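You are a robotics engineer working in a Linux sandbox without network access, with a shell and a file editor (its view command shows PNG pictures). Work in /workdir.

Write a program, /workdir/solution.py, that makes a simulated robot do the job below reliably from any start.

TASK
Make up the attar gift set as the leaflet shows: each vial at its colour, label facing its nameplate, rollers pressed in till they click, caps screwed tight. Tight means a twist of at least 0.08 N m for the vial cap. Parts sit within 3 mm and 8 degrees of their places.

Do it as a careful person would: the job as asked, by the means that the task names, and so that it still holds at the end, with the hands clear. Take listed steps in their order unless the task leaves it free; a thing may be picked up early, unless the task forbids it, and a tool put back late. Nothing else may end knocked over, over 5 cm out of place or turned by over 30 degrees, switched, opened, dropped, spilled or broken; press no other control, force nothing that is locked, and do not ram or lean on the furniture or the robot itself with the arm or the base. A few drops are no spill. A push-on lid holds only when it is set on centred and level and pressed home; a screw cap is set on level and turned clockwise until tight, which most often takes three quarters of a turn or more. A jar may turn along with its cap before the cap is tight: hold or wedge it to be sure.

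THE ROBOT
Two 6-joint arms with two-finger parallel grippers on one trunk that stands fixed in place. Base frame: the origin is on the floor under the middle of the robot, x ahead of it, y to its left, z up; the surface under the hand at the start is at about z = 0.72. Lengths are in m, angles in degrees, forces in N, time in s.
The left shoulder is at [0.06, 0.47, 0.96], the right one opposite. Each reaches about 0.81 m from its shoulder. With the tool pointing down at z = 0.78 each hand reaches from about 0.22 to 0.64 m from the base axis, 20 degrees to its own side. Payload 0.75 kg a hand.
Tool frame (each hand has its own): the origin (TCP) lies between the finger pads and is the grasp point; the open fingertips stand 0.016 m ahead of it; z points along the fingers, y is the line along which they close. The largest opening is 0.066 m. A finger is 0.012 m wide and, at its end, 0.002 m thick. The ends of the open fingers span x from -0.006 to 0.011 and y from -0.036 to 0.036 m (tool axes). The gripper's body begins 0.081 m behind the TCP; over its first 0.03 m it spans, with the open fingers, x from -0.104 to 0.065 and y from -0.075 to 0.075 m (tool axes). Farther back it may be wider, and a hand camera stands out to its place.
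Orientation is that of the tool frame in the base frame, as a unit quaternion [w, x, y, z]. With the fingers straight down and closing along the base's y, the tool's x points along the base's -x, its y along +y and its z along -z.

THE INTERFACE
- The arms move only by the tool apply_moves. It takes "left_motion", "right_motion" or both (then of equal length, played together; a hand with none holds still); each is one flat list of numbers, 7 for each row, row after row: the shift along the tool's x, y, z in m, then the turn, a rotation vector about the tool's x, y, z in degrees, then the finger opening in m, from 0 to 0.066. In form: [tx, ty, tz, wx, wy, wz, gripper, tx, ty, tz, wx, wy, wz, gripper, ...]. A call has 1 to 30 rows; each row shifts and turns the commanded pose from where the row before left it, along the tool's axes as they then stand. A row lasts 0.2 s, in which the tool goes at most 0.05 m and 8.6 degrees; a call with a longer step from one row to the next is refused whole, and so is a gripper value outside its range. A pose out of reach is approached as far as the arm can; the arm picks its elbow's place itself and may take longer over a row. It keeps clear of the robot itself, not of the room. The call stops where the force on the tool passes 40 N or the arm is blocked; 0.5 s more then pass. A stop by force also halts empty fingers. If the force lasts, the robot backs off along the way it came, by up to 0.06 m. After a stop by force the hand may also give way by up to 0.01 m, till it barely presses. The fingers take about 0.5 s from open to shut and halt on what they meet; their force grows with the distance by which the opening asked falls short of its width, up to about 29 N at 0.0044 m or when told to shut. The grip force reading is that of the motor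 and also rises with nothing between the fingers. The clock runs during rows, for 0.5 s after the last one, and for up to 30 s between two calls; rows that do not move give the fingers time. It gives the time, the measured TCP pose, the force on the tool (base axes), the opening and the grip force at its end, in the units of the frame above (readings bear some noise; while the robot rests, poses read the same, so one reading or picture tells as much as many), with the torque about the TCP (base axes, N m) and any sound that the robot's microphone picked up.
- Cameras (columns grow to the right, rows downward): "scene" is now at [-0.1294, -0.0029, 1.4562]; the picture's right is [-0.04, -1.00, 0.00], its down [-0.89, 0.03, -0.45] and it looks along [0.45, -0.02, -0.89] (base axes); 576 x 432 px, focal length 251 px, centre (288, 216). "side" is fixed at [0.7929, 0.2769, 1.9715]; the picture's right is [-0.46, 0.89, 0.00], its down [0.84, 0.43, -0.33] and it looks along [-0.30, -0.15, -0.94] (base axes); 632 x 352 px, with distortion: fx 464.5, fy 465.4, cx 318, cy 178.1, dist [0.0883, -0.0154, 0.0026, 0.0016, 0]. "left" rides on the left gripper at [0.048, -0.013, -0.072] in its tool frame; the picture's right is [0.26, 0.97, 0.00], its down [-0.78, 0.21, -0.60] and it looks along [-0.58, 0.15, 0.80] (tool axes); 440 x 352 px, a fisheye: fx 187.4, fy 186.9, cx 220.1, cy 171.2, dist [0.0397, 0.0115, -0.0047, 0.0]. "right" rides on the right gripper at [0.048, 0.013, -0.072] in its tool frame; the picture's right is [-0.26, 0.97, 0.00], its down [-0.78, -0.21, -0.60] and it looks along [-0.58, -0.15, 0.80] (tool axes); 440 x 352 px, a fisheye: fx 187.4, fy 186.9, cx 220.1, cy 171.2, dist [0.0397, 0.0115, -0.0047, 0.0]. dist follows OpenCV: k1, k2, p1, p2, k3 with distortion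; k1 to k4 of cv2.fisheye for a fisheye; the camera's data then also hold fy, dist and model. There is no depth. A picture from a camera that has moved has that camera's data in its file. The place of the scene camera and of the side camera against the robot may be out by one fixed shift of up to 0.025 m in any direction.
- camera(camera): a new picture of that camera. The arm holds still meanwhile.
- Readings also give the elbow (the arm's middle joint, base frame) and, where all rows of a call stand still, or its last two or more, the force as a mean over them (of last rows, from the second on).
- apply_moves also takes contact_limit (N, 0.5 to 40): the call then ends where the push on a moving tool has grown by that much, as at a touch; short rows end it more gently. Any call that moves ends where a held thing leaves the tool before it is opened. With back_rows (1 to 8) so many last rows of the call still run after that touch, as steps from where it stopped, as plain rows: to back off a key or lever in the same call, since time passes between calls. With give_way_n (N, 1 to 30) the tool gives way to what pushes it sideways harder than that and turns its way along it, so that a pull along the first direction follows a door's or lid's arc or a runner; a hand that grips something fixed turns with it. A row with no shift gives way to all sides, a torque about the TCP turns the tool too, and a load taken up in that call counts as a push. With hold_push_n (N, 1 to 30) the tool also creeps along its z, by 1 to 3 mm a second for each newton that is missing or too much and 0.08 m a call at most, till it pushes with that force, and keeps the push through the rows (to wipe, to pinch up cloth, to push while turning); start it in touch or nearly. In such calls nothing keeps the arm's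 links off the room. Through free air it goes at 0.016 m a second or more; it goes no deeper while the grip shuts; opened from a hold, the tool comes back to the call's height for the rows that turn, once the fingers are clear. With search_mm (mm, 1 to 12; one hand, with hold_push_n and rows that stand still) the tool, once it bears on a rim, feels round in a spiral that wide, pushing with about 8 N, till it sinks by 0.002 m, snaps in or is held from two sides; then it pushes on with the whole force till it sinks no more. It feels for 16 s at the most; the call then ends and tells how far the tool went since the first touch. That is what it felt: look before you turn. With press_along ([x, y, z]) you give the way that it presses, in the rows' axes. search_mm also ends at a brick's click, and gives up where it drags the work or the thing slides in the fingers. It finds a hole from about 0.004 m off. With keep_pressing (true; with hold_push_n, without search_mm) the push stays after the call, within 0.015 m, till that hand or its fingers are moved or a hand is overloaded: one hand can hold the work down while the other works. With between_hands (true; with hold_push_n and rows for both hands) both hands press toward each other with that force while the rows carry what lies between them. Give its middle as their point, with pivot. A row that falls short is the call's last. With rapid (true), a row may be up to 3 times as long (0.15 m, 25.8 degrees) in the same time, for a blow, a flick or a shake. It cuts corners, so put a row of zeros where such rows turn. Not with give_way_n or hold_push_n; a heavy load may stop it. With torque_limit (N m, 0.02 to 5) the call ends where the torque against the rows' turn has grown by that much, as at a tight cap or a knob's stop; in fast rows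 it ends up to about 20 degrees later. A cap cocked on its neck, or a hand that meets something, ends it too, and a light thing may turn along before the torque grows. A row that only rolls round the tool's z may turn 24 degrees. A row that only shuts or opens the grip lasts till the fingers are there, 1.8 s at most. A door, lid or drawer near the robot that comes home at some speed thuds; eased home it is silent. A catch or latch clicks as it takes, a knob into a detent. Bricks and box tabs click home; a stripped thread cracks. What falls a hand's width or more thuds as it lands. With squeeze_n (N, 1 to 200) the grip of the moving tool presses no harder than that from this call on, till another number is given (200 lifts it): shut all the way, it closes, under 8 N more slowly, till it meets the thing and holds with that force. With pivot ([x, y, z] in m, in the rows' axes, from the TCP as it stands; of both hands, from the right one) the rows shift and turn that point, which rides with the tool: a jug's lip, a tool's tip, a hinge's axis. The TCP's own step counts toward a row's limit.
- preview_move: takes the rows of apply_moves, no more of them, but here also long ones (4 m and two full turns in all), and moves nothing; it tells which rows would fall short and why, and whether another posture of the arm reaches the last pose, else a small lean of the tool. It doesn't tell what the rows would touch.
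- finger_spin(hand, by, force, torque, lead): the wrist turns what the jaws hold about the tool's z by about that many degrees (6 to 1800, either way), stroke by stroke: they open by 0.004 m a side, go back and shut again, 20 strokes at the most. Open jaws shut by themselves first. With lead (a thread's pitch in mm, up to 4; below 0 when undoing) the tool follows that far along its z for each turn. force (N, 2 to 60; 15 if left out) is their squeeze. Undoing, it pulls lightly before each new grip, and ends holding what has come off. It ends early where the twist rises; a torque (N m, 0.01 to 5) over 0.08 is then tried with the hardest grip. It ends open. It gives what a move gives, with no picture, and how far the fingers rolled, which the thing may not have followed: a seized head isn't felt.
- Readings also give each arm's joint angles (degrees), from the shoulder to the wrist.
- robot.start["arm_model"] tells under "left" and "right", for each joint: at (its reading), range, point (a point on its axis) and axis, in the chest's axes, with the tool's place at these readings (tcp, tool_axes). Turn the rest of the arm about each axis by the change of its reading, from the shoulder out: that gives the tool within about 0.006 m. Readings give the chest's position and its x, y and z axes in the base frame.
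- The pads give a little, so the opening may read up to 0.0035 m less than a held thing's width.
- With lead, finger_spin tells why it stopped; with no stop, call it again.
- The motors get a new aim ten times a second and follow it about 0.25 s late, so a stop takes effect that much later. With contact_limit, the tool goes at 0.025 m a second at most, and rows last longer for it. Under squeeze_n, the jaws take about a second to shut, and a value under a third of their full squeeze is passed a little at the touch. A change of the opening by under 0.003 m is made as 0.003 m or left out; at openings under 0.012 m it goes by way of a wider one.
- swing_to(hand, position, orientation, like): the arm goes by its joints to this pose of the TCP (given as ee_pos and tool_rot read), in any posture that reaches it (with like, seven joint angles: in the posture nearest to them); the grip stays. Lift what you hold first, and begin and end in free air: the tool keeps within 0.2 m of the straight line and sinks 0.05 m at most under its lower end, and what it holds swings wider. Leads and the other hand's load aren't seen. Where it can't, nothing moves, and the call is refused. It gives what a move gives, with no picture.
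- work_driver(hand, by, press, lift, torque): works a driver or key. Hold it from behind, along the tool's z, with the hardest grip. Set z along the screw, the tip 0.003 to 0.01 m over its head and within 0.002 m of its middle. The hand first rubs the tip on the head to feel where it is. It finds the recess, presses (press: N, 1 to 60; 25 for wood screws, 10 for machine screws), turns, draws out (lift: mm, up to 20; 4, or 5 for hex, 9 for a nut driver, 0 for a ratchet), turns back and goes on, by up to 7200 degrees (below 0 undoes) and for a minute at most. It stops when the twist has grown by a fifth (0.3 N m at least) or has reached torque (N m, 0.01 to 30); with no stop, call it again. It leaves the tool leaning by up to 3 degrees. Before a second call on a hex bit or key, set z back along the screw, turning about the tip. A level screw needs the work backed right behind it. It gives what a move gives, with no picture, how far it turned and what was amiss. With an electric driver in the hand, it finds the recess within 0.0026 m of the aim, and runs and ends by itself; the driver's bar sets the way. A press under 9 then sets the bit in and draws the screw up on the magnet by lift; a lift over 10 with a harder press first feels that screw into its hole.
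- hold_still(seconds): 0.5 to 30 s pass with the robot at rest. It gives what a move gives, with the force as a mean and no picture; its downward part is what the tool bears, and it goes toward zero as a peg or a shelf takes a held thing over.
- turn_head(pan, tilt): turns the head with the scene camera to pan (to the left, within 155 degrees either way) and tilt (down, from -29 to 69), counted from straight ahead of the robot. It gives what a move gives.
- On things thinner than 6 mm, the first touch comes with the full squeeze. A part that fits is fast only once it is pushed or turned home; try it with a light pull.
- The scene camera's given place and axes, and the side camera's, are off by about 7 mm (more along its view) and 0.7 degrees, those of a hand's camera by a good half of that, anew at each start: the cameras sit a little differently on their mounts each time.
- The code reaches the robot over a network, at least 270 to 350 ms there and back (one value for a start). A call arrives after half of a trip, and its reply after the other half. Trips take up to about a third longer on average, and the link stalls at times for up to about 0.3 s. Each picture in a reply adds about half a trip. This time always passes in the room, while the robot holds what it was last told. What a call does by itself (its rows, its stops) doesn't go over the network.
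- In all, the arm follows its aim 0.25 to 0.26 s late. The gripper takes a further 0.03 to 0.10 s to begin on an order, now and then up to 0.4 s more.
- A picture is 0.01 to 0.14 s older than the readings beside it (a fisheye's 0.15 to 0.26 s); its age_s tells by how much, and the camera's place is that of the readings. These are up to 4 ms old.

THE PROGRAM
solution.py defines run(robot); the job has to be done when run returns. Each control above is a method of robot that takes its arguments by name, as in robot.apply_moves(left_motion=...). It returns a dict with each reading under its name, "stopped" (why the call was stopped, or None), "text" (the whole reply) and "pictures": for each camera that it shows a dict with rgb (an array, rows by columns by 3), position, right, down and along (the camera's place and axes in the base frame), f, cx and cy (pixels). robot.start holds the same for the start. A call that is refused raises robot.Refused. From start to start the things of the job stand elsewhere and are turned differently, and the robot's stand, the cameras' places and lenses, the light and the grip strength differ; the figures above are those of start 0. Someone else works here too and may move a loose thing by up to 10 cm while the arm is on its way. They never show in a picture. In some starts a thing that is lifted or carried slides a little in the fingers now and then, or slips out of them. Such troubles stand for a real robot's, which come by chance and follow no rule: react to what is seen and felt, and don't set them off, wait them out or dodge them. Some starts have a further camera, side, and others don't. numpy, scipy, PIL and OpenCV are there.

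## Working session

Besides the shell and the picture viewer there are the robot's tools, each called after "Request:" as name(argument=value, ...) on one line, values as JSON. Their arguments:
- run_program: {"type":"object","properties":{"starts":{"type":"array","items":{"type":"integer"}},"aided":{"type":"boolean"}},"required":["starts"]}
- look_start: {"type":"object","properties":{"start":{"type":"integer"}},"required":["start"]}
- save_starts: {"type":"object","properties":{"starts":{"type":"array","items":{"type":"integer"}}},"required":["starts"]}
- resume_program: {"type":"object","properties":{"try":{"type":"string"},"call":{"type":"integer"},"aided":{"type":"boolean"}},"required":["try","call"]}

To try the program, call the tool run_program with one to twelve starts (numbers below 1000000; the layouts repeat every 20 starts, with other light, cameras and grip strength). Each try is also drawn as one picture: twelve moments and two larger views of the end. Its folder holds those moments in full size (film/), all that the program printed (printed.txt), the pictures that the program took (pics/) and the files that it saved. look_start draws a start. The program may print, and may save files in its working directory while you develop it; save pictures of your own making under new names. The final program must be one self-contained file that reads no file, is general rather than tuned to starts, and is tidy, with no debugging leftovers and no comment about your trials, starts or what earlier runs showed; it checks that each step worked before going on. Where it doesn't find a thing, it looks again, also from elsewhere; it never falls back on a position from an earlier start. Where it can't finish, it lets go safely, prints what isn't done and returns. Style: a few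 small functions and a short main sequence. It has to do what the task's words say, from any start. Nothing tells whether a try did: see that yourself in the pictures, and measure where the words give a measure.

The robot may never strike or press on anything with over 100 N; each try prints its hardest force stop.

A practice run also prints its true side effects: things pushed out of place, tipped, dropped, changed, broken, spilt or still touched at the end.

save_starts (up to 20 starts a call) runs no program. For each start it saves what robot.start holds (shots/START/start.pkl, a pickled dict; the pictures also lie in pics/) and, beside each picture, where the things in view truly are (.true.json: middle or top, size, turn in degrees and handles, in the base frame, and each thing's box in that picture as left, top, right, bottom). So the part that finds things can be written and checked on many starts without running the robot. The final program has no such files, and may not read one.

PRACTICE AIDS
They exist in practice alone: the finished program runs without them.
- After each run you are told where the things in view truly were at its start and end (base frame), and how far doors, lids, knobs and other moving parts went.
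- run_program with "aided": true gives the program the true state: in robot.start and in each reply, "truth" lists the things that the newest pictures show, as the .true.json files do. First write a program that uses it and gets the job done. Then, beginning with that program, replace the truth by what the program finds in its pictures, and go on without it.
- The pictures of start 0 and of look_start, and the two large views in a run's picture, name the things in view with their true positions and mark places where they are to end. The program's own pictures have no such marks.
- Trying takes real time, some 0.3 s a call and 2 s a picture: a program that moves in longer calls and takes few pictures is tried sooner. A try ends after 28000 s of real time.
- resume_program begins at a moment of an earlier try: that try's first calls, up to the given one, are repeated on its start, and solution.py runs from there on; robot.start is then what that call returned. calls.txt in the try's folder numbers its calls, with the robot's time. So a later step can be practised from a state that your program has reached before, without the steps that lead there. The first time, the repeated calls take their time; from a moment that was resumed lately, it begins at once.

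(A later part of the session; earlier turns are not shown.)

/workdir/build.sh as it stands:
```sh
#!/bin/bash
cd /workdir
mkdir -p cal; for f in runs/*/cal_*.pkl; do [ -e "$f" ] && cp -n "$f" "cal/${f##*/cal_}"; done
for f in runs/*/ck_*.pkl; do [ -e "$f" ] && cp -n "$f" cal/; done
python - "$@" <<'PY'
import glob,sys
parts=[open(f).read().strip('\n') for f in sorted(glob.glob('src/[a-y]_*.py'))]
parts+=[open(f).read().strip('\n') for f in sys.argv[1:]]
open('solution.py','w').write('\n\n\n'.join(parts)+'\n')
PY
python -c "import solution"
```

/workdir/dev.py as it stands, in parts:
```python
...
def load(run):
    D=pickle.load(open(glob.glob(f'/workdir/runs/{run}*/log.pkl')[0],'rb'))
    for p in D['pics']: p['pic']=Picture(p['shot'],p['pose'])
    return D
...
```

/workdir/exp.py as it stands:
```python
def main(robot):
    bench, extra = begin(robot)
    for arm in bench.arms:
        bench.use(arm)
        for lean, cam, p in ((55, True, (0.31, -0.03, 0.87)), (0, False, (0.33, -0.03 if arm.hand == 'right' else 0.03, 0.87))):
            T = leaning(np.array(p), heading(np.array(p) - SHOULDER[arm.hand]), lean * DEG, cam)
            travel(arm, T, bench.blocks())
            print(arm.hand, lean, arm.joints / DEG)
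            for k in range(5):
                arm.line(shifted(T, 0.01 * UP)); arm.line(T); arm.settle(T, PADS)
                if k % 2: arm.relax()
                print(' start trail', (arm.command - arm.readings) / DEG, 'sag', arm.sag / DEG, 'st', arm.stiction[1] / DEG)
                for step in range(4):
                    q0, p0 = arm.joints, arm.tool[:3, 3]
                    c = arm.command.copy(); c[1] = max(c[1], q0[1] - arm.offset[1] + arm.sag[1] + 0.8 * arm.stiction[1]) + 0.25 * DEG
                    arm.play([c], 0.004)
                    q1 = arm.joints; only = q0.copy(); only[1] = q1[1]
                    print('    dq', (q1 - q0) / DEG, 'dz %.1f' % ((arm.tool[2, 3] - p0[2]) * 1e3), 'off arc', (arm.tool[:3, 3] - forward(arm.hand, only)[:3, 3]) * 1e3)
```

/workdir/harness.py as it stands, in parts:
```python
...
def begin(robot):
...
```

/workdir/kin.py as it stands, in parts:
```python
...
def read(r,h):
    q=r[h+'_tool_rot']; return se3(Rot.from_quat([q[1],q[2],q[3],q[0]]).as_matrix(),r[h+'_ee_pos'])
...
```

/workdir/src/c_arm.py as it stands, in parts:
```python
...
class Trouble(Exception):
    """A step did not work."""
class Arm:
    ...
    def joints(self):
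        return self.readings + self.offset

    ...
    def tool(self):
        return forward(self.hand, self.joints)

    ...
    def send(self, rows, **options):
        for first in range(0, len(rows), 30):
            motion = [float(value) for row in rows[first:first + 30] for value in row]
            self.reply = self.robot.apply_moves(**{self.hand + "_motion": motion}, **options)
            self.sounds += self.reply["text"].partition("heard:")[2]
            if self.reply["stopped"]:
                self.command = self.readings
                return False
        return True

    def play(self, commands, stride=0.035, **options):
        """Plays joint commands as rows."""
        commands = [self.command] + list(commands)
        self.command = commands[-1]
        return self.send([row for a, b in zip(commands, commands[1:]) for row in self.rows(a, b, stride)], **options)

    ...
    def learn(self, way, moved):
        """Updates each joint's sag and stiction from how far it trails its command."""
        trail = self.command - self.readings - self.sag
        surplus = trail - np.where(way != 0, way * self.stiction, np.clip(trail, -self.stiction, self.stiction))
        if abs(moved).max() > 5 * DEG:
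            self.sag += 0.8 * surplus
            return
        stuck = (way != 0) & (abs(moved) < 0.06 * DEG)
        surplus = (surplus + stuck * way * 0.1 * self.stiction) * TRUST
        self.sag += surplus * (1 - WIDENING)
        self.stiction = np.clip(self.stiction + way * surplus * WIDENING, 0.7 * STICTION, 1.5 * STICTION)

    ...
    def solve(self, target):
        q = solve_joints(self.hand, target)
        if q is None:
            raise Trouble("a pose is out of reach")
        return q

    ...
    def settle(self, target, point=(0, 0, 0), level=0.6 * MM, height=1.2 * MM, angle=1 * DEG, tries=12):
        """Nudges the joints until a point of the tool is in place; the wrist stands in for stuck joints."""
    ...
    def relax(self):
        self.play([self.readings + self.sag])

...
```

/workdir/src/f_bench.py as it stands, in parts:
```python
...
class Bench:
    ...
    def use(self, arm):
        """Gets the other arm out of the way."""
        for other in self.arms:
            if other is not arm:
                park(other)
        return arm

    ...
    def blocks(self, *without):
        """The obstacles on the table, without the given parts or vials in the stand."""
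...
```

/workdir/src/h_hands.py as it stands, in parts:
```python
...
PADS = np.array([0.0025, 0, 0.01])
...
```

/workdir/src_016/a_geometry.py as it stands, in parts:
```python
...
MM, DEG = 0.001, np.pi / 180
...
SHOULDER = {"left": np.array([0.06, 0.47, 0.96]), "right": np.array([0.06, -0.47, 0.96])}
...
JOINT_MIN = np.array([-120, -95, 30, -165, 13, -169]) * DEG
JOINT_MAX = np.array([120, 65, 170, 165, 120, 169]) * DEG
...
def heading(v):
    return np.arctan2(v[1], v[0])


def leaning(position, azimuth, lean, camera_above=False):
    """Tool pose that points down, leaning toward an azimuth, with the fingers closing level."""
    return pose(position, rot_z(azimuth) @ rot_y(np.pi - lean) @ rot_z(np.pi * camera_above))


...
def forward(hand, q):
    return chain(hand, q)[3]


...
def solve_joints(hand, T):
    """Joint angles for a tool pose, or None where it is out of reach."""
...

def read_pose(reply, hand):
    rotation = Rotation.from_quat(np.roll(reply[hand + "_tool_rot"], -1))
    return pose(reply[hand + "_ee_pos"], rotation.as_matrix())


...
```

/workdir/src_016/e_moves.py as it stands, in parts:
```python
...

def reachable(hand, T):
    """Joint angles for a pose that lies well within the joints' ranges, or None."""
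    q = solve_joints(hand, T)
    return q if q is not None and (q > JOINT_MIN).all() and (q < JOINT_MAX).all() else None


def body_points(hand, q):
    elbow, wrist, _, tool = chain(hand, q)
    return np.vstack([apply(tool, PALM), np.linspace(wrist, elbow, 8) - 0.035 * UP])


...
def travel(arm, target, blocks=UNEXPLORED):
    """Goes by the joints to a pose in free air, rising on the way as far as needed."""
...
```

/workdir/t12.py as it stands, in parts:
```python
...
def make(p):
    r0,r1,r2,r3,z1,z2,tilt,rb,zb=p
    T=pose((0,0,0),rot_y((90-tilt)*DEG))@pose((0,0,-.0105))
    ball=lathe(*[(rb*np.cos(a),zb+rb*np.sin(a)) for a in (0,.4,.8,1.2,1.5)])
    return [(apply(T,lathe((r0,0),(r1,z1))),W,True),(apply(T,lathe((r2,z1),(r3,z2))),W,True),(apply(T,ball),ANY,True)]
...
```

Request:
resume_program(try="022_start1", call=202, aided=true)

```text
start 1: the program ran to its end; ended at 1346 s after 389 calls; force stops 4, the hardest at 50 N; side effects: none; picture: runs/023_start1/film.png
truly, at the start (base frame, m): attar gift stand middle [0.475, 0.044, 0.732], turned -45.0 degrees; rose attar vial middle [0.51, -0.096, 0.75], turned -142.0 degrees; jasmine attar vial middle [0.462, -0.224, 0.75], turned -19.0 degrees; khus attar vial middle [0.478, -0.174, 0.75], turned 129.0 degrees; vial cap middle [0.272, 0.041, 0.731], turned 58.0 degrees; vial cap middle [0.306, 0.203, 0.731], turned 168.0 degrees; roller plug middle [0.372, 0.171, 0.727], turned 130.0 degrees; vial cap middle [0.368, 0.337, 0.731], turned 107.0 degrees
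truly, at the end (base frame, m): attar gift stand middle [0.336, -0.051, 0.732], turned 0.0 degrees; rose attar vial middle [0.281, -0.051, 0.758], turned -1.0 degrees; jasmine attar vial middle [0.337, -0.051, 0.758], turned 0.0 degrees; khus attar vial middle [0.393, -0.051, 0.758], turned 0.0 degrees; vial cap middle [0.272, 0.041, 0.731], turned 58.0 degrees; vial cap middle [0.306, 0.203, 0.731], turned 168.0 degrees; roller plug middle [0.372, 0.171, 0.727], turned 130.0 degrees; vial cap middle [0.368, 0.337, 0.731], turned 107.0 degrees; new dial middle [0.49, -0.49, 0.727], turned -90.0 degrees; knurled dome nut middle [0.42, -0.74, 0.784], turned -90.0 degrees; minute hand middle [0.439, -0.74, 0.774], turned -90.0 degrees; hour hand middle [0.432, -0.74, 0.765], turned -90.0 degrees; knurled ring nut middle [0.42, -0.74, 0.757], turned -90.0 degrees; stained dial middle [0.42, -0.74, 0.757], turned -90.0 degrees; onyx clock case middle [0.414, -0.74, 0.752], turned -90.0 degrees
^^^^
  File "solution.py", line 745, in travel
    raise Trouble("the arm was stopped on its way")
<run_path>.Trouble: the arm was stopped on its way
```

```bash
cd /workdir && cut -c1-220 runs/023_start1/out.txt | head -120
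```

```text
restore 0.0002828427124746075 /workdir/cal/ck_405.0000_0.4003_0.4726_0.9807_0.3962_-0.0495_0.8189.pkl 405.0
left 55 [-64.27  27.24 109.37 173.69  11.29   6.44]
  [7 apply_moves] 440.8 None ['left hand out of reach, approached as far as the arm can: row 17 (row 17: joint 4 at its end (1 is at the shoulder); short by 0.001 m and 4.0 degrees)']
 start trail [  3.82  -0.3    0.04  48.84   3.58 -41.51] sag [  3.25  -0.3    0.04  44.7    2.71 -37.57] st 0.8442197203582532
    dq [-0.09 -0.    0.01 -0.19 -0.2  -0.39] dz -0.6 off arc [-0.93  0.07 -0.63]
    dq [-0.   -0.   -0.01  0.    0.   -0.  ] dz 0.1 off arc [-0.   -0.08  0.08]
    dq [-0.    0.21 -0.02  1.69 -0.3  -1.51] dz -2.7 off arc [-1.2  -0.12 -0.62]
    dq [ 0.02  0.29  0.04 -0.39  0.4   0.31] dz -1.9 off arc [ 0.76 -0.3   0.86]
  [25 apply_moves] 471.9 None ['left hand out of reach, approached as far as the arm can: row 17 (row 17: joint 4 at its end (1 is at the shoulder); short by 0.002 m and 4.0 degrees)']
 start trail [  0.89   0.28  -0.1   12.02   0.84 -12.02] sag [  0.96   0.29  -0.13  11.73   0.96 -11.33] st 0.9065894802150806
    dq [ 0.02  0.26  0.01  0.    0.3  -0.49] dz -1.7 off arc [ 0.41 -0.4   0.81]
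    dq [ 0.    0.39  0.01  0.3   0.3  -0.2 ] dz -3.1 off arc [ 0.01 -0.57  0.78]
    dq [ 0.04  0.44 -0.02  1.01  0.01 -1.  ] dz -4.2 off arc [-0.27 -0.26  0.13]
    dq [ 0.02  0.32  0.02 -1.9  -0.11  1.79] dz -3.6 off arc [ 1.34  1.03 -0.42]
  [44 apply_moves] 495.9 None ['left hand out of reach, approached as far as the arm can: row 4 (row 4: joint 4 at its end (1 is at the shoulder); short by 0.01 m and 1.0 degrees)']
  [47 apply_moves] 508.3 None ['left hand out of reach, approached as far as the arm can: row 2 (row 2: joint 4 at its end (1 is at the shoulder); short by 0.006 m and 2.0 degrees)']
  [52 apply_moves] 514.9 None ['left hand out of reach, approached as far as the arm can: row 2 (row 2: joint 4 at its end (1 is at the shoulder); short by 0.007 m and 2.0 degrees)']
  [57 apply_moves] 521.4 None ['left hand out of reach, approached as far as the arm can: row 2 (row 2: joint 4 at its end (1 is at the shoulder); short by 0.004 m and 2.0 degrees)']
 start trail [  3.48  -3.08   1.38  54.61   2.42 -50.95] sag [  2.92  -2.32   0.79  50.19   0.95 -47.05] st 0.7978285657080896
    dq [-0.04 -0.01  0.03  0.1  -0.12 -0.3 ] dz -0.4 off arc [-0.64  0.14 -0.51]
    dq [-0.01  0.37  0.01 -0.51  0.2   0.69] dz -3.1 off arc [ 0.42 -0.17  0.47]
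    dq [ 0.    0.24  0.03  1.11 -0.02 -0.99] dz -2.6 off arc [-0.64 -0.09 -0.23]
    dq [-0.    0.25 -0.02  0.79  0.01 -0.81] dz -2.2 off arc [-0.35 -0.32  0.15]
  [66 apply_moves] 550.5 None ['left hand out of reach, approached as far as the arm can: row 17 (row 17: joint 4 at its end (1 is at the shoulder); short by 0.003 m and 4.0 degrees)']
  [69 apply_moves] 554.4 None ['left hand out of reach, approached as far as the arm can: row 2 (row 2: joint 4 at its end (1 is at the shoulder); short by 0.004 m and 2.0 degrees)']
  [72 apply_moves] 558.3 None ['left hand out of reach, approached as far as the arm can: row 2 (row 2: joint 4 at its end (1 is at the shoulder); short by 0.006 m and 3.0 degrees)']
  [73 apply_moves] 559.7 None ['left hand out of reach, approached as far as the arm can: row 2 (row 2: joint 4 at its end (1 is at the shoulder); short by 0.004 m and 2.0 degrees)']
  [75 apply_moves] 562.1 None ['left hand out of reach, approached as far as the arm can: row 1 (row 1: joint 4 at its end (1 is at the shoulder); short by 0.006 m and 3.0 degrees)']
  [77 apply_moves] 564.3 None ['left hand out of reach, approached as far as the arm can: row 1 (row 1: joint 4 at its end (1 is at the shoulder); short by 0.008 m and 3.0 degrees)']
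 start trail [ 10.23   0.32   0.99 107.45  22.46 -94.62] sag [ 10.46   0.31   1.   111.05  23.46 -97.03] st 0.9804147153335361
    dq [ 0.03  0.72  0.01  2.6   0.9  -3.3 ] dz -4.5 off arc [ 0.94 -1.86  2.32]
    dq [ 0.03  0.73 -0.02 -3.1   0.01  3.  ] dz -6.9 off arc [1.03 0.43 0.04]
    dq [ 0.11  0.78  0.03  4.7   0.29 -5.  ] dz -6.7 off arc [ 0.04 -0.63  0.64]
    dq [-0.03  0.84 -0.01 -2.4  -0.2   1.9 ] dz -8.4 off arc [ 0.13  0.57 -0.49]
  [84 apply_moves] 574.0 None ['left hand out of reach, approached as far as the arm can: row 1 (row 1: joint 4 at its end (1 is at the shoulder); short by 0.009 m and 3.0 degrees)']
  [85 apply_moves] 575.8 None ['left hand out of reach, approached as far as the arm can: row 4 (row 4: joint 4 at its end (1 is at the shoulder); short by 0.005 m and 2.0 degrees)']
  [86 apply_moves] 577.3 None ["left hand out of reach, approached as far as the arm can: row 3 (row 3: the arm can't take that pose from this posture; short by 0.011 m and 3.0 degrees)"]
  [87 apply_moves] 578.4 None ["left hand out of reach, approached as far as the arm can: row 1 (row 1: the arm can't take that pose from this posture; short by 0.014 m and 4.0 degrees)"]
  [88 apply_moves] 579.6 None ["left hand out of reach, approached as far as the arm can: row 1 (row 1: the arm can't take that pose from this posture; short by 0.022 m and 7.0 degrees)"]
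  [91 apply_moves] 589.9 None ['left hand out of reach, approached as far as the arm can: row 18 (row 18: the arm is stretched; short by 0.019 m and 3.0 degrees)']
  [93 apply_moves] 598.6 None ['left hand out of reach, approached as far as the arm can: row 4 (row 4: the arm is stretched; short by 0.003 m and 0.0 degrees)']
  [94 apply_moves] 599.8 None ['left hand out of reach, approached as far as the arm can: row 1 (row 1: the arm is stretched; short by 0.007 m and 3.0 degrees)']
  [95 apply_moves] 600.9 None ['left hand out of reach, approached as far as the arm can: row 1 (row 1: the arm is stretched; short by 0.027 m and 2.0 degrees)']
  [96 apply_moves] 606.4 None ["left hand out of reach, approached as far as the arm can: row 23 (row 23: the arm would meet the robot's body; short by 0.029 m and 2.0 degrees)"]
  [97 apply_moves] 607.5 None ["left hand out of reach, approached as far as the arm can: row 1 (row 1: the arm would meet the robot's body; short by 0.031 m and 2.0 degrees)"]
  [98 apply_moves] 608.6 None ["left hand out of reach, approached as far as the arm can: row 1 (row 1: the arm would meet the robot's body; short by 0.007 m and 2.0 degrees)"]
  [99 apply_moves] 612.7 None ['left hand out of reach, approached as far as the arm can: row 16 (row 16: joint 5 at its end (1 is at the shoulder); short by 0.03 m and 2.0 degrees)']
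  [100 apply_moves] 613.8 None ['left hand out of reach, approached as far as the arm can: row 1 (row 1: joint 5 at its end (1 is at the shoulder); short by 0.032 m and 1.0 degrees)']
  [101 apply_moves] 617.1 None ['left hand out of reach, approached as far as the arm can: row 12 (row 12: joint 5 at its end (1 is at the shoulder); short by 0.017 m and 7.0 degrees)']
  [103 apply_moves] 625.9 None ['left hand out of reach, approached as far as the arm can: row 23 (row 23: the arm is stretched; short by 0.019 m and 6.0 degrees)']
  [104 apply_moves] 627.0 None ['left hand out of reach, approached as far as the arm can: row 1 (row 1: the arm is stretched; short by 0.019 m and 6.0 degrees)']
  [105 apply_moves] 630.1 None ['left hand out of reach, approached as far as the arm can: row 10 (row 10: joint 6 at its end (1 is at the shoulder); short by 0.012 m and 7.0 degrees)']
  [106 apply_moves] 631.8 None ['left hand out of reach, approached as far as the arm can: row 3 (row 3: the arm is stretched; short by 0.007 m and 4.0 degrees)']
  [107 apply_moves] 634.5 None ['left hand out of reach, approached as far as the arm can: row 8 (row 8: joint 6 at its end (1 is at the shoulder); short by 0.014 m and 8.0 degrees)']
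  [108 apply_moves] 638.5 None ['left hand out of reach, approached as far as the arm can: row 16 (row 16: the arm is stretched; short by 0.004 m and 4.0 degrees)']
  [109 apply_moves] 643.2 None ['left hand out of reach, approached as far as the arm can: row 19 (row 19: joint 6 at its end (1 is at the shoulder); short by 0.006 m and 8.0 degrees)']
  [110 apply_moves] 644.3 None ['left hand out of reach, approached as far as the arm can: row 1 (row 1: joint 6 at its end (1 is at the shoulder); short by 0.009 m and 6.0 degrees)']
  [111 apply_moves] 645.5 None ['left hand out of reach, approached as far as the arm can: row 1 (row 1: joint 6 at its end (1 is at the shoulder); short by 0.006 m and 6.0 degrees)']
  [112 apply_moves] 646.8 None ['left hand out of reach, approached as far as the arm can: row 1 (row 1: joint 6 at its end (1 is at the shoulder); short by 0.02 m and 6.0 degrees)']
  [113 apply_moves] 648.1 None ['left hand out of reach, approached as far as the arm can: row 2 (row 2: joint 6 at its end (1 is at the shoulder); short by 0.01 m and 3.0 degrees)']
  [114 apply_moves] 649.2 None ['left hand out of reach, approached as far as the arm can: row 1 (row 1: joint 6 at its end (1 is at the shoulder); short by 0.008 m and 3.0 degrees)']
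  [115 apply_moves] 655.9 None ['left hand out of reach, approached as far as the arm can: row 29 (row 29: joint 4, 6 at its end (1 is at the shoulder); short by 0.019 m and 2.0 degrees)']
  [116 apply_moves] 657.0 None ['left hand out of reach, approached as far as the arm can: row 1 (row 1: joint 4, 6 at its end (1 is at the shoulder); short by 0.018 m and 3.0 degrees)']
  [117 apply_moves] 658.1 None ['left hand out of reach, approached as far as the arm can: row 1 (row 1: joint 4, 6 at its end (1 is at the shoulder); short by 0.013 m and 1.0 degrees)']
  [118 apply_moves] 659.3 None ['left hand out of reach, approached as far as the arm can: row 1 (row 1: joint 4, 6 at its end (1 is at the shoulder); short by 0.01 m and 2.0 degrees)']
  [119 apply_moves] 661.4 None ['left hand out of reach, approached as far as the arm can: row 6 (row 6: joint 6 at its end (1 is at the shoulder); short by 0.004 m and 2.0 degrees)']
  [120 apply_moves] 662.5 None ['left hand out of reach, approached as far as the arm can: row 1 (row 1: joint 4, 6 at its end (1 is at the shoulder); short by 0.008 m and 1.0 degrees)']
  [121 apply_moves] 663.5 None ['left hand out of reach, approached as far as the arm can: row 1 (row 1: joint 4, 6 at its end (1 is at the shoulder); short by 0.024 m and 5.0 degrees)']
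  [122 apply_moves] 664.6 None ['left hand out of reach, approached as far as the arm can: row 1 (row 1: joint 4, 6 at its end (1 is at the shoulder); short by 0.006 m and 4.0 degrees)']
  [123 apply_moves] 665.7 None ['left hand out of reach, approached as far as the arm can: row 1 (row 1: joint 4, 6 at its end (1 is at the shoulder); short by 0.013 m and 6.0 degrees)']
  [124 apply_moves] 666.8 None ['left hand out of reach, approached as far as the arm can: row 1 (row 1: joint 4, 6 at its end (1 is at the shoulder); short by 0.016 m and 7.0 degrees)']
  [125 apply_moves] 667.8 None ['left hand out of reach, approached as far as the arm can: row 1 (row 1: joint 4, 6 at its end (1 is at the shoulder); short by 0.006 m and 7.0 degrees)']
  [126 apply_moves] 668.9 None ['left hand out of reach, approached as far as the arm can: row 1 (row 1: joint 4, 6 at its end (1 is at the shoulder); short by 0.011 m and 7.0 degrees)']
  [127 apply_moves] 670.0 None ['left hand out of reach, approached as far as the arm can: row 1 (row 1: joint 4, 6 at its end (1 is at the shoulder); short by 0.008 m and 8.0 degrees)']
  [128 apply_moves] 671.1 None ['left hand out of reach, approached as far as the arm can: row 1 (row 1: joint 4, 6 at its end (1 is at the shoulder); short by 0.005 m and 8.0 degrees)']
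  [129 apply_moves] 673.8 None ['left hand out of reach, approached as far as the arm can: row 9 (row 9: joint 4 at its end (1 is at the shoulder); short by 0.008 m and 8.0 degrees)']
  [130 apply_moves] 675.7 None ['left hand out of reach, approached as far as the arm can: row 5 (row 5: joint 4 at its end (1 is at the shoulder); short by 0.004 m and 4.0 degrees)']
  [131 apply_moves] 679.0 None ['left hand out of reach, approached as far as the arm can: row 12 (row 12: the arm is stretched; short by 0.01 m and 6.0 degrees)']
  [132 apply_moves] 680.7 None ['left hand out of reach, approached as far as the arm can: row 4 (row 4: joint 3, 4 at its end (1 is at the shoulder); short by 0.004 m and 4.0 degrees)']
  [133 apply_moves] 681.9 None ['left hand out of reach, approached as far as the arm can: row 1 (row 1: joint 3 at its end (1 is at the shoulder); short by 0.016 m and 6.0 degrees)']
  [134 apply_moves] 683.0 None ['left hand out of reach, approached as far as the arm can: row 1 (row 1: joint 4 at its end (1 is at the shoulder); short by 0.029 m and 5.0 degrees)']
  [135 apply_moves] 684.4 None ['left hand out of reach, approached as far as the arm can: row 1 (row 1: joint 3, 4 at its end (1 is at the shoulder); short by 0.028 m and 4.0 degrees)']
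  [136 apply_moves] 685.6 None ['left hand out of reach, approached as far as the arm can: row 1 (row 1: joint 4 at its end (1 is at the shoulder); short by 0.021 m and 5.0 degrees)']
  [137 apply_moves] 686.9 None ['left hand out of reach, approached as far as the arm can: row 2 (row 2: joint 3, 4 at its end (1 is at the shoulder); short by 0.013 m and 1.0 degrees)']
  [138 apply_moves] 688.0 None ['left hand out of reach, approached as far as the arm can: row 1 (row 1: the arm is stretched; short by 0.009 m and 0.0 degrees)']
  [139 apply_moves] 689.3 None ['left hand out of reach, approached as far as the arm can: row 2 (row 2: the arm is stretched; short by 0.008 m and 0.0 degrees)']
  [140 apply_moves] 690.7 None ['left hand out of reach, approached as far as the arm can: row 3 (row 3: joint 4 at its end (1 is at the shoulder); short by 0.029 m and 1.0 degrees)']
  [141 apply_moves] 691.8 None ['left hand out of reach, approached as far as the arm can: row 1 (row 1: joint 4 at its end (1 is at the shoulder); short by 0.02 m and 1.0 degrees)']
  [142 apply_moves] 693.9 None ['left hand out of reach, approached as far as the arm can: row 6 (row 6: joint 4 at its end (1 is at the shoulder); short by 0.023 m and 3.0 degrees)']
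  [143 apply_moves] 695.0 None ['left hand out of reach, approached as far as the arm can: row 1 (row 1: joint 4 at its end (1 is at the shoulder); short by 0.011 m and 2.0 degrees)']
  [144 apply_moves] 696.6 None ['left hand out of reach, approached as far as the arm can: row 2 (row 2: joint 3, 4 at its end (1 is at the shoulder); short by 0.008 m and 2.0 degrees)']
  [145 apply_moves] 697.7 None ['left hand out of reach, approached as far as the arm can: row 1 (row 1: joint 4 at its end (1 is at the shoulder); short by 0.028 m and 2.0 degrees)']
 start trail [   30.48 -2021.35  4321.18  2797.3     10.93 -2340.96] sag [   39.95 -1859.11  3997.84  2818.52  -131.54 -2362.05] st 1.275
  [151 apply_moves] 737.9 None ['left hand out of reach, approached as far as the arm can: row 23 (row 23: the arm is stretched; short by 0.005 m and 0.0 degrees)']
  [152 apply_moves] 740.0 None ['left hand out of reach, approached as far as the arm can: row 6 (row 6: the arm is stretched; short by 0.006 m and 1.0 degrees)']
  [153 apply_moves] 742.1 None ['left hand out of reach, approached as far as the arm can: row 6 (row 6: joint 2 at its end (1 is at the shoulder); short by 0.006 m and 1.0 degrees)']
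  [154 apply_moves] 744.2 None ['left hand out of reach, approached as far as the arm can: row 6 (row 6: the arm is stretched; short by 0.005 m and 0.0 degrees)']
  [155 apply_moves] 746.7 None ['left hand out of reach, approached as far as the arm can: row 8 (row 8: joint 2 at its end (1 is at the shoulder); short by 0.004 m and 0.0 degrees)']
  [156 apply_moves] 748.2 None ['left hand out of reach, approached as far as the arm can: row 3 (row 3: joint 2 at its end (1 is at the shoulder); short by 0.005 m and 0.0 degrees)']
  [157 apply_moves] 750.3 None ['left hand out of reach, approached as far as the arm can: row 6 (row 6: joint 2 at its end (1 is at the shoulder); short by 0.005 m and 0.0 degrees)']
  [158 apply_moves] 752.2 None ['left hand out of reach, approached as far as the arm can: row 5 (row 5: joint 2 at its end (1 is at the shoulder); short by 0.005 m and 0.0 degrees)']
  [159 apply_moves] 754.0 None ['left hand out of reach, approached as far as the arm can: row 4 (row 4: joint 2 at its end (1 is at the shoulder); short by 0.006 m and 0.0 degrees)']
  [160 apply_moves] 755.7 None ['left hand out of reach, approached as far as the arm can: row 4 (row 4: joint 2 at its end (1 is at the shoulder); short by 0.005 m and 0.0 degrees)']
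  [161 apply_moves] 757.2 None ['left hand out of reach, approached as far as the arm can: row 3 (row 3: joint 2 at its end (1 is at the shoulder); short by 0.005 m and 0.0 degrees)']
  [162 apply_moves] 758.9 None ['left hand out of reach, approached as far as the arm can: row 4 (row 4: joint 2 at its end (1 is at the shoulder); short by 0.005 m and 0.0 degrees)']
  [163 apply_moves] 760.3 None ['left hand out of reach, approached as far as the arm can: row 3 (row 3: joint 2 at its end (1 is at the shoulder); short by 0.005 m and 0.0 degrees)']
  [164 apply_moves] 762.0 None ['left hand out of reach, approached as far as the arm can: row 4 (row 4: joint 2 at its end (1 is at the shoulder); short by 0.006 m and 0.0 degrees)']
    dq [-53.25  28.96  17.58  15.38  11.5   63.59] dz -469.9 off arc [-505.81 -519.91 -116.05]
  [165 apply_moves] 763.7 None ['left hand out of reach, approached as far as the arm can: row 3 (row 3: joint 2 at its end (1 is at the shoulder); short by 0.006 m and 0.0 degrees)']
  [166 apply_moves] 765.4 None ['left hand out of reach, approached as far as the arm can: row 4 (row 4: joint 2 at its end (1 is at the shoulder); short by 0.005 m and 0.0 degrees)']
  [167 apply_moves] 766.9 None ['left hand out of reach, approached as far as the arm can: row 3 (row 3: joint 2 at its end (1 is at the shoulder); short by 0.005 m and 0.0 degrees)']
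  [168 apply_moves] 768.4 None ['left hand out of reach, approached as far as the arm can: row 3 (row 3: joint 2 at its end (1 is at the shoulder); short by 0.005 m and 0.0 degrees)']
    dq [-0.65 -0.1   4.7  -0.78  1.71  2.91] dz -32.3 off arc [ -9.35  -1.29 -33.71]
    dq [-0.14  0.03  0.63 -0.4   0.61  0.6 ] dz -3.6 off arc [-1.94  0.23 -3.15]
    dq [-0.26 -0.    0.48 -0.39 -0.02  0.6 ] dz -3.8 off arc [-2.8  -0.73 -3.89]
  [171 apply_moves] 774.7 None ['left hand out of reach, approached as far as the arm can: row 16 (row 16: joint 4 at its end (1 is at the shoulder); short by 0.01 m and 3.0 degrees)']
  [172 apply_moves] 776.0 None ['left hand out of reach, approached as far as the arm can: row 2 (row 2: joint 4 at its end (1 is at the shoulder); short by 0.029 m and 6.0 degrees)']
left 0 [-28.16  -9.12 141.99   3.7   50.76 -56.24]
  [179 apply_moves] 813.7 stopped in row 7 (left hand): the arm was blocked (hand on something outside); the commanded pose is now the measured one ['stops so far: 1', 'stopped in row 7 (left hand): the arm was blocked (
  [180 apply_moves] 819.0 None ["left hand out of reach, approached as far as the arm can: row 21 (row 21: the arm would meet the robot's body; short by 0.016 m and 1.0 degrees)", 'stops so far: 1']
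```

```bash
cd /workdir && python - <<'E'
import pickle
st=pickle.load(open('shots/1/start.pkl','rb'))
for h in ('left','right'):
    m=st['arm_model'][h]; print(h,[(j.get('range') if isinstance(j,dict) else j) for j in (m['joints'] if 'joints' in m else m)])
E
python - <<'E'
import re
f='/workdir/src/c_arm.py';s=open(f).read()
s=s.replace('''            if self.reply["stopped"]:
                self.command = self.readings
                return False
''','''            if self.reply["stopped"] or "out of reach" in self.reply["text"]:
                self.command = self.readings + (0 if self.reply["stopped"] else self.sag)
                return False
''')
s=s.replace('''        if abs(moved).max() > 5 * DEG:
            self.sag += 0.8 * surplus
''','''        surplus = np.clip(surplus, -1.5 * DEG, 1.5 * DEG)
        if abs(moved).max() > 5 * DEG:
            self.sag += 0.8 * surplus
''')
s=s.replace('''        q = solve_joints(self.hand, target)
        if q is None:
            raise Trouble("a pose is out of reach")
''','''        q = reachable(self.hand, target, 5 * DEG)
        if q is None:
            raise Trouble("a pose is out of reach")
''')
open(f,'w').write(s)
f='/workdir/src/e_moves.py';s=open(f).read()
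a=s.index('def reachable');b=s.index('def body_points')
s=s[:a]+s[b:];open(f,'w').write(s)
f='/workdir/src/a_geometry.py';s=open(f).read()
s=s.replace('''def read_pose(''','''def reachable(hand, T, slack=0.0):
    """Joint angles for a pose that lies well within the joints' ranges, or None."""
    q = solve_joints(hand, T)
    return q if q is not None and (q > JOINT_MIN - slack).all() and (q < JOINT_MAX + slack).all() else None


def read_pose(''');open(f,'w').write(s)
E
sed -i 's/for lean, cam, p in ((55, True, (0.31, -0.03, 0.87))/for lean, cam, p in ((55, True, (0.33, -0.06 if arm.hand == "left" else 0.05, 0.85))/; s/            travel(arm, T, bench.blocks())/            if reachable(arm.hand, T) is None: print("no", solve_joints(arm.hand, T) \/ DEG); continue\n            travel(arm, T, bench.blocks())/' exp.py
./build.sh harness.py exp.py; python - <<'E'
import sys;sys.path.insert(0,'/workdir')
from dev import *
for h,p in(('left',(0.33,-.06,.85)),('right',(.33,.05,.85)),('left',(.28,-.05,.79)),('right',(.33,-.06,.79))):
  for turn in (0,30,-30):
    p=np.array(p);T=leaning(p,heading(p-SHOULDER[h])+turn*DEG,55*DEG,True);print(h,turn,solve_joints(h,T)/DEG)
E
```

```text
left ['at', 'range', 'point', 'axis', 'slides', 'tcp', 'tool_axes']
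right ['at', 'range', 'point', 'axis', 'slides', 'tcp', 'tool_axes']
left 0 [ -63.     34.01  100.57 -180.      9.58   -0.  ]
left 30 [-73.24  38.06  92.39  86.69  32.    68.02]
left -30 [-52.77  38.06  92.39 -86.69  32.   -68.02]
right 0 [ 62.56  32.84 102.94 180.    10.78   0.  ]
right 30 [52.13 36.82 94.91 88.59 32.1  65.62]
right -30 [ 72.99  36.82  94.91 -88.59  32.1  -65.62]
left 0 [-67.07  39.11 107.47 180.    21.58  -0.  ]
left 30 [-78.01  42.36  99.73 104.2   33.62  46.65]
left -30 [ -56.12   42.36   99.73 -104.2    33.62  -46.65]
right 0 [ 56.63  32.38 124.87 180.    32.25  -0.  ]
right 30 [ 43.45  35.02 117.72 115.58  38.42  30.28]
right -30 [  69.81   35.02  117.72 -115.58   38.42  -30.28]
```

```bash
cd /workdir && python - <<'E'
import pickle
st=pickle.load(open('shots/1/start.pkl','rb'))
print(st['arm_model']['left']['range'])
E
sed -i 's/SHOULDER\[arm.hand\]), lean \* DEG, cam)/SHOULDER[arm.hand]) + (30 * DEG if lean else 0), lean * DEG, cam)/' exp.py; ./build.sh harness.py exp.py
```

```text
[[-175.0, 175.0], [-104.0, 70.0], [0.0, 0.0], [2.0, 178.0], [-175.0, 175.0], [-105.0, 126.0], [-175.0, 175.0]]
```

Request:
resume_program(try="022_start1", call=202, aided=true)

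```text
start 1: the program ran to its end; ended at 680 s after 199 calls; force stops 0; side effects: none; picture: runs/024_start1/film.png
truly, at the start (base frame, m): attar gift stand middle [0.475, 0.044, 0.732], turned -45.0 degrees; rose attar vial middle [0.51, -0.096, 0.75], turned -142.0 degrees; jasmine attar vial middle [0.462, -0.224, 0.75], turned -19.0 degrees; khus attar vial middle [0.478, -0.174, 0.75], turned 129.0 degrees; vial cap middle [0.272, 0.041, 0.731], turned 58.0 degrees; vial cap middle [0.306, 0.203, 0.731], turned 168.0 degrees; roller plug middle [0.372, 0.171, 0.727], turned 130.0 degrees; vial cap middle [0.368, 0.337, 0.731], turned 107.0 degrees
truly, at the end (base frame, m): attar gift stand middle [0.336, -0.051, 0.732], turned 0.0 degrees; rose attar vial middle [0.281, -0.051, 0.758], turned -1.0 degrees; jasmine attar vial middle [0.337, -0.051, 0.758], turned 0.0 degrees; khus attar vial middle [0.393, -0.051, 0.758], turned 0.0 degrees; roller plug middle [0.6, 0.071, 0.727], turned -115.0 degrees; vial cap middle [0.272, 0.041, 0.731], turned 58.0 degrees; roller plug middle [0.572, 0.205, 0.727], turned -78.0 degrees; vial cap middle [0.306, 0.203, 0.731], turned 168.0 degrees; roller plug middle [0.372, 0.171, 0.727], turned 130.0 degrees; vial cap middle [0.368, 0.337, 0.731], turned 107.0 degrees; leaflet middle [0.742, -0.054, 0.853], turned -94.0 degrees
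2  0.04  0.25 -0.09 -0.42  0.  ] dz -1.6 off arc [ 0.22  0.04 -1.26]
    dq [-0.03  0.54  0.03  0.04  0.4   0.  ] dz -5.0 off arc [-0.71 -1.36 -0.11]
```

```bash
cd /workdir && grep -av "apply_moves" runs/024_start1/out.txt | cut -c1-170 | head -104 | awk 'NR<30 || (NR>53 && NR<80)'
```

```text
restore 0.0002828427124746075 /workdir/cal/ck_405.0000_0.4003_0.4726_0.9807_0.3962_-0.0495_0.8189.pkl 405.0
left 55 [-73.65  39.79  91.35  87.48  32.63  67.55]
 start trail [-0.08 -0.7   0.42 -0.46 -0.5   0.  ] sag [-0.08 -0.73  0.52 -0.31 -0.49 -0.12] st 0.8825060567849125
    dq [-0.    0.05  0.25  0.21 -0.13 -0.4 ] dz -1.9 off arc [-0.64  0.76 -1.4 ]
    dq [ 0.02  0.24  0.   -0.01  0.03  0.29] dz -2.4 off arc [0.26 0.18 0.01]
    dq [-0.    0.    0.03  0.09 -0.1  -0.4 ] dz -0.2 off arc [-0.26 -0.16 -0.18]
    dq [-0.    0.38  0.01 -0.39 -0.02  0.4 ] dz -4.5 off arc [-0.24  0.43 -0.6 ]
 start trail [-0.13 -0.79  0.43 -0.36 -0.41  0.1 ] sag [-0.14 -0.71  0.27 -0.64 -0.33  0.21] st 0.7866969320742546
    dq [-0.    0.01  0.09  0.59  0.09 -0.71] dz 0.3 off arc [0.32 0.02 0.36]
    dq [-0.    0.18  0.03 -0.8   0.01  0.81] dz -3.1 off arc [-0.41  1.09 -1.31]
    dq [-0.02  0.22 -0.04  0.2  -0.02  0.19] dz -1.7 off arc [-0.09 -0.62  0.53]
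    dq [ 0.02  0.19  0.18  0.69  0.02 -0.7 ] dz -2.0 off arc [ 0.28  0.3  -0.1 ]
 start trail [-0.05 -0.76  0.26 -0.18 -0.54 -0.06] sag [-0.07 -0.74  0.24 -0.43 -0.33  0.05] st 0.8011970772967717
    dq [-0.02  0.1   0.04 -0.01  0.01  0.29] dz -1.3 off arc [-0.28  0.14 -0.27]
    dq [ 0.02  0.38 -0.04  0.11  0.   -0.2 ] dz -3.5 off arc [ 0.28 -0.26  0.42]
    dq [-0.01  0.28 -0.11 -0.59  0.01  0.51] dz -3.0 off arc [-0.16  0.05 -0.13]
    dq [ 0.01  0.15 -0.03  0.2  -0.02 -0.31] dz -1.1 off arc [ 0.15 -0.4   0.43]
 start trail [-0.03 -0.78  0.31 -0.07 -0.55 -0.32] sag [-0.06 -0.74  0.21 -0.26 -0.54 -0.12] st 0.8134394408671317
    dq [-0.    0.32 -0.07  0.12  0.07 -0.1 ] dz -2.6 off arc [ 0.31 -0.35  0.67]
    dq [-0.01  0.4  -0.01  0.37  0.02 -0.5 ] dz -3.4 off arc [ 0.13 -0.49  0.62]
    dq [ 0.02  0.15 -0.03 -0.58 -0.07  0.31] dz -2.2 off arc [-0.25  0.4  -0.71]
    dq [-0.02  0.23  0.04  0.98 -0.12 -0.51] dz -1.4 off arc [-0.08 -1.29  1.01]
 start trail [-0.3  -0.78  0.22  0.61 -0.13 -1.06] sag [-0.14 -0.8   0.2   0.31 -0.45 -0.75] st 0.8619784764696892
    dq [-0.09  0.04 -0.09  1.09  0.17 -1.4 ] dz 1.8 off arc [ 0.15 -1.73  2.27]
    dq [-0.01  0.18  0.02 -0.    0.2   0.2 ] dz -1.7 off arc [0.32 0.53 0.08]
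    dq [-0.03  0.32  0.01  0.2   0.02 -0.3 ] dz -3.0 off arc [-0.17 -0.3   0.27]
    dq [ 0.01  0.18 -0.02 -0.3  -0.2   0.6 ] dz -2.4 off arc [-0.43 -0.14 -0.52]
left 0 [-58.76  37.46  69.92   0.78  72.34  -1.05]
 start trail [-0.18 -0.61  0.43 -0.29 -0.45  0.25] sag [-0.03 -0.62  0.31 -0.32 -0.27  0.14] st 1.0005971683677912
right 55 [53.49 37.59 94.3  87.91 31.84 66.36]
 start trail [ 0.11 -0.49 -0.05 -0.23  0.4   0.31] sag [-0.05 -0.48 -0.08 -0.19  0.3   0.32] st 0.880458403521734
    dq [ 0.02  0.    0.03  0.5   0.01 -0.59] dz 0.5 off arc [0.01 0.47 0.5 ]
    dq [-0.01  0.4   0.01 -0.6   0.3   0.59] dz -4.6 off arc [-1.31 -0.48 -0.52]
    dq [ 0.02  0.15 -0.03 -0.3  -0.01  0.3 ] dz -1.7 off arc [-0.26 -0.11 -0.25]
    dq [ 0.    0.14 -0.02  0.61  0.01 -0.8 ] dz -0.4 off arc [0.46 0.7  0.94]
 start trail [-0.05 -0.25 -0.13 -0.63  0.39  0.87] sag [-0.1  -0.27 -0.11 -0.23  0.36  0.58] st 0.8400884265625138
    dq [ 0.01  0.09 -0.02  0.4   0.01 -0.5 ] dz -0.2 off arc [0.26 0.54 0.71]
    dq [ 0.    0.26  0.03 -1.01 -0.    1.09] dz -4.1 off arc [-0.85 -1.13 -1.57]
    dq [ 0.02  0.26  0.01  0.3   0.   -0.4 ] dz -2.2 off arc [0.04 0.35 0.37]
    dq [ 0.01  0.41 -0.04 -0.39  0.01  0.51] dz -4.4 off arc [-0.23 -0.18 -0.27]
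 start trail [ 0.09  0.44  0.34 -0.11  0.14  0.32] sag [-0.06 -0.37 -0.05 -0.28  0.28  0.55] st 0.820066668825291
    dq [ 0.13  0.28  0.04 -0.11 -0.2   0.3 ] dz -3.4 off arc [-0.77  0.21 -0.61]
    dq [-0.01  0.13  0.12  0.5  -0.01 -0.6 ] dz -1.3 off arc [ 0.03 -0.06 -0.06]
    dq [-0.01  0.33 -0.01 -0.2   0.01  0.1 ] dz -3.5 off arc [-0.07 -0.16 -0.17]
    dq [ 0.02  0.27 -0.01  0.11 -0.    0.  ] dz -2.5 off arc [-0.1   0.24  0.18]
 start trail [-0.03 -0.63  0.07 -0.4   0.22  0.59] sag [-0.03 -0.63  0.07 -0.4   0.22  0.59] st 0.7318039264980445
    dq [ 0.    0.   -0.01 -0.3  -0.    0.3 ] dz -0.4 off arc [-0.19 -0.25 -0.36]
    dq [ 0.01  0.01  0.    0.4   0.01 -0.6 ] dz 0.5 off arc [0.18 0.44 0.57]
    dq [-0.01  0.29  0.03 -0.    0.1   0.  ] dz -3.0 off arc [-0.33 -0.13 -0.09]
    dq [-0.01  0.35 -0.01  0.09 -0.    0.09] dz -3.3 off arc [0.22 0.07 0.18]
 start trail [-0.22 -0.33  0.06  0.06  0.29 -0.09] sag [-0.06 -0.31  0.08  0.1   0.37  0.14] st 0.7979760946186575
    dq [-0.03  0.38 -0.02 -0.2  -0.03 -0.2 ] dz -4.0 off arc [ 0.26 -0.26 -0.19]
    dq [-0.01  0.15  0.01  0.2  -0.08  0.2 ] dz -1.4 off arc [0.41 0.04 0.08]
    dq [ 0.    0.31  0.01  0.31  0.   -0.39] dz -2.8 off arc [0.17 0.3  0.37]
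    dq [-0.06  0.37 -0.    0.29  0.12 -0.41] dz -3.2 off arc [0.38 0.12 0.55]
```

```bash
cd /workdir && cat > exp.py <<'E'
def main(robot):
    bench, extra = begin(robot)
    arm = bench.use(bench.arms[1]); p = np.array((0.33, 0.05, 0.85))
    T = leaning(p, heading(p - SHOULDER[arm.hand]) + 30 * DEG, 55 * DEG, True)
    travel(arm, T, bench.blocks()); arm.settle(T, PADS); arm.relax()
    o = arm.opening; Z = [0] * 6 + [o]
    def trial(tag, make, n=10, **k):
        d = []
        for i in range(n):
            q0, p0 = arm.joints, arm.tool[:3, 3]; arm.send(make((-1) ** i), **k)
            d.append(np.r_[(arm.joints - q0) / DEG, (arm.tool[:3, 3] - p0) * 1e3])
        d = np.array(d); print(tag, 'rms', np.sqrt((d ** 2).mean(0)), 'q3', d[:, 3])
    trial('still', lambda s: [Z])
    trial('tiny 0.02mm', lambda s: [[0, 0, s * 2e-5, 0, 0, 0, o]])
    trial('0.2mm', lambda s: [[0, 0, s * 2e-4, 0, 0, 0, o]])
    trial('0.2mm+still', lambda s: [[0, 0, s * 2e-4, 0, 0, 0, o]] + [Z] * 5)
    trial('0.2mm there and back', lambda s: [[0, 0, s * 2e-4, 0, 0, 0, o], [0, 0, -s * 2e-4, 0, 0, 0, o]])
    trial('roll 0.1', lambda s: [[0, 0, 0, 0, 0, s * .1, o]])
    trial('roll 2', lambda s: [[0, 0, 0, 0, 0, s * 2, o]])
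    trial('0.2mm contact', lambda s: [[0, 0, s * 2e-4, 0, 0, 0, o]], contact_limit=30)
    trial('0.2mm giveway', lambda s: [[0, 0, s * 2e-4, 0, 0, 0, o]], give_way_n=30)
    trial('0.2mm rapid', lambda s: [[0, 0, s * 2e-4, 0, 0, 0, o]], rapid=True)
    trial('0.2mm in 10', lambda s: [[0, 0, s * 2e-5, 0, 0, 0, o]] * 10)
    trial('still', lambda s: [Z])
E
./build.sh harness.py exp.py
```

```text
(no output)
```

Request:
resume_program(try="022_start1", call=202, aided=true)

```text
start 1: the program ran to its end; ended at 582 s after 129 calls; force stops 0; side effects: none; picture: runs/025_start1/film.png
truly, at the start (base frame, m): attar gift stand middle [0.475, 0.044, 0.732], turned -45.0 degrees; rose attar vial middle [0.51, -0.096, 0.75], turned -142.0 degrees; jasmine attar vial middle [0.462, -0.224, 0.75], turned -19.0 degrees; khus attar vial middle [0.478, -0.174, 0.75], turned 129.0 degrees; vial cap middle [0.272, 0.041, 0.731], turned 58.0 degrees; vial cap middle [0.306, 0.203, 0.731], turned 168.0 degrees; roller plug middle [0.372, 0.171, 0.727], turned 130.0 degrees; vial cap middle [0.368, 0.337, 0.731], turned 107.0 degrees
truly, at the end (base frame, m): attar gift stand middle [0.336, -0.051, 0.732], turned 0.0 degrees; rose attar vial middle [0.281, -0.051, 0.758], turned -1.0 degrees; jasmine attar vial middle [0.337, -0.051, 0.758], turned 0.0 degrees; khus attar vial middle [0.393, -0.051, 0.758], turned 0.0 degrees; roller plug middle [0.6, 0.071, 0.727], turned -115.0 degrees; vial cap middle [0.272, 0.041, 0.731], turned 58.0 degrees; roller plug middle [0.572, 0.205, 0.727], turned -78.0 degrees; vial cap middle [0.306, 0.203, 0.731], turned 168.0 degrees; roller plug middle [0.372, 0.171, 0.727], turned 130.0 degrees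; vial cap middle [0.368, 0.337, 0.731], turned 107.0 degrees; leaflet middle [0.742, -0.054, 0.853], turned -94.0 degrees
m in 10 rms [0. 0. 0. 0. 0. 0. 0. 0. 0.] q3 [0. 0. 0. 0. 0. 0. 0. 0. 0. 0.]
still rms [0. 0. 0. 0. 0. 0. 0. 0. 0.] q3 [0. 0. 0. 0. 0. 0. 0. 0. 0. 0.]
```

```bash
cd /workdir && cut -c1-200 runs/025_start1/out.txt | head -30
```

```text
restore 0.0002828427124746075 /workdir/cal/ck_405.0000_0.4003_0.4726_0.9807_0.3962_-0.0495_0.8189.pkl 405.0
still rms [0.   0.   0.   0.04 0.   0.03 0.03 0.03 0.03] q3 [0.11 0.   0.   0.   0.   0.   0.   0.   0.   0.  ]
tiny 0.02mm rms [0. 0. 0. 0. 0. 0. 0. 0. 0.] q3 [0. 0. 0. 0. 0. 0. 0. 0. 0. 0.]
0.2mm rms [0.01 0.01 0.03 0.03 0.04 0.03 0.07 0.08 0.1 ] q3 [ 0.   -0.01  0.    0.   -0.    0.    0.1  -0.    0.    0.  ]
0.2mm+still rms [0.01 0.01 0.   0.03 0.03 0.05 0.01 0.03 0.05] q3 [-0.    0.    0.01  0.    0.    0.    0.   -0.09  0.    0.  ]
0.2mm there and back rms [0.03 0.01 0.02 0.12 0.04 0.14 0.25 0.14 0.2 ] q3 [-0.22  0.11 -0.    0.    0.    0.3   0.    0.   -0.    0.  ]
roll 0.1 rms [0.01 0.01 0.01 0.1  0.04 0.07 0.06 0.08 0.12] q3 [ 0.    0.    0.    0.09  0.    0.   -0.29  0.   -0.01  0.  ]
roll 2 rms [0.01 0.01 0.02 0.46 0.1  1.38 0.47 0.39 0.58] q3 [-0.69  0.5   0.1  -0.3   0.49 -0.58 -0.31  0.    0.5  -0.6 ]
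0.2mm contact rms [0.01 0.01 0.01 0.29 0.02 0.38 0.17 0.28 0.36] q3 [ 0.89  0.1   0.21  0.    0.    0.   -0.    0.   -0.01 -0.09]
0.2mm giveway rms [0. 0. 0. 0. 0. 0. 0. 0. 0.] q3 [0. 0. 0. 0. 0. 0. 0. 0. 0. 0.]
0.2mm rapid rms [0.   0.   0.01 0.04 0.   0.01 0.   0.04 0.04] q3 [ 0.    0.   -0.1   0.    0.    0.09  0.    0.    0.02  0.  ]
0.2mm in 10 rms [0. 0. 0. 0. 0. 0. 0. 0. 0.] q3 [0. 0. 0. 0. 0. 0. 0. 0. 0. 0.]
still rms [0. 0. 0. 0. 0. 0. 0. 0. 0.] q3 [0. 0. 0. 0. 0. 0. 0. 0. 0. 0.]
```

```bash
cd /workdir && python - <<'E'
s=open('exp.py').read();a=s.index("    trial('still'")
s=s[:a]+'''    for n in (1, 3, 10, 30): trial('roll 2 in %d' % n, lambda s: [[0, 0, 0, 0, 0, s * 2 / n, o]] * n)
    trial('roll 2 + slow end', lambda s: [[0, 0, 0, 0, 0, s * 1.9, o]] + [[0, 0, 0, 0, 0, s * .02, o]] * 5)
    trial('roll 2 + still', lambda s: [[0, 0, 0, 0, 0, s * 2, o]] + [Z] * 5)
    trial('roll 2 giveway', lambda s: [[0, 0, 0, 0, 0, s * 2, o]], give_way_n=30)
    trial('roll 2 rapid', lambda s: [[0, 0, 0, 0, 0, s * 2, o]], rapid=True)
    for n in (1, 5, 30):
        d = []
        for i in range(10):
            q0, p0 = arm.joints, arm.tool[:3, 3]; c = arm.command.copy(); c[1] += (-1) ** i * (1.2 if i == 0 else 2.2) * DEG
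            arm.play([arm.command + (c - arm.command) * k / n for k in range(1, n + 1)])
            only = q0.copy(); only[1] = arm.joints[1]
            d.append(np.r_[(arm.joints - q0) / DEG, (arm.tool - forward(arm.hand, only))[:3, 3] * 1e3])
        d = np.array(d); print('shoulder in', n, 'rms', np.sqrt((d ** 2).mean(0)), 'q3', d[:, 3])
        c = arm.command.copy(); c[1] += 1.0 * DEG; arm.play([c])
'''
open('exp.py','w').write(s)
E
./build.sh harness.py exp.py
```

```text
(no output)
```

Request:
resume_program(try="022_start1", call=202, aided=true)

```text
start 1: the program ran to its end; ended at 707 s after 118 calls; force stops 0; side effects: none; picture: runs/026_start1/film.png
truly, at the start (base frame, m): attar gift stand middle [0.475, 0.044, 0.732], turned -45.0 degrees; rose attar vial middle [0.51, -0.096, 0.75], turned -142.0 degrees; jasmine attar vial middle [0.462, -0.224, 0.75], turned -19.0 degrees; khus attar vial middle [0.478, -0.174, 0.75], turned 129.0 degrees; vial cap middle [0.272, 0.041, 0.731], turned 58.0 degrees; vial cap middle [0.306, 0.203, 0.731], turned 168.0 degrees; roller plug middle [0.372, 0.171, 0.727], turned 130.0 degrees; vial cap middle [0.368, 0.337, 0.731], turned 107.0 degrees
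truly, at the end (base frame, m): attar gift stand middle [0.336, -0.051, 0.732], turned 0.0 degrees; rose attar vial middle [0.281, -0.051, 0.758], turned -1.0 degrees; jasmine attar vial middle [0.337, -0.051, 0.758], turned 0.0 degrees; khus attar vial middle [0.393, -0.051, 0.758], turned 0.0 degrees; roller plug middle [0.6, 0.071, 0.727], turned -115.0 degrees; vial cap middle [0.272, 0.041, 0.731], turned 58.0 degrees; roller plug middle [0.572, 0.205, 0.727], turned -78.0 degrees; vial cap middle [0.306, 0.203, 0.731], turned 168.0 degrees; roller plug middle [0.372, 0.171, 0.727], turned 130.0 degrees; vial cap middle [0.368, 0.337, 0.731], turned 107.0 degrees; leaflet middle [0.742, -0.054, 0.853], turned -94.0 degrees
 0.6  -0.31 -0.  ]
shoulder in 30 rms [0.07 0.53 0.05 0.71 0.16 0.91 0.81 0.51 0.92] q3 [ 0.21 -0.6   1.4  -0.69  0.6  -1.11  0.32  0.28 -0.59 -0.3 ]
```

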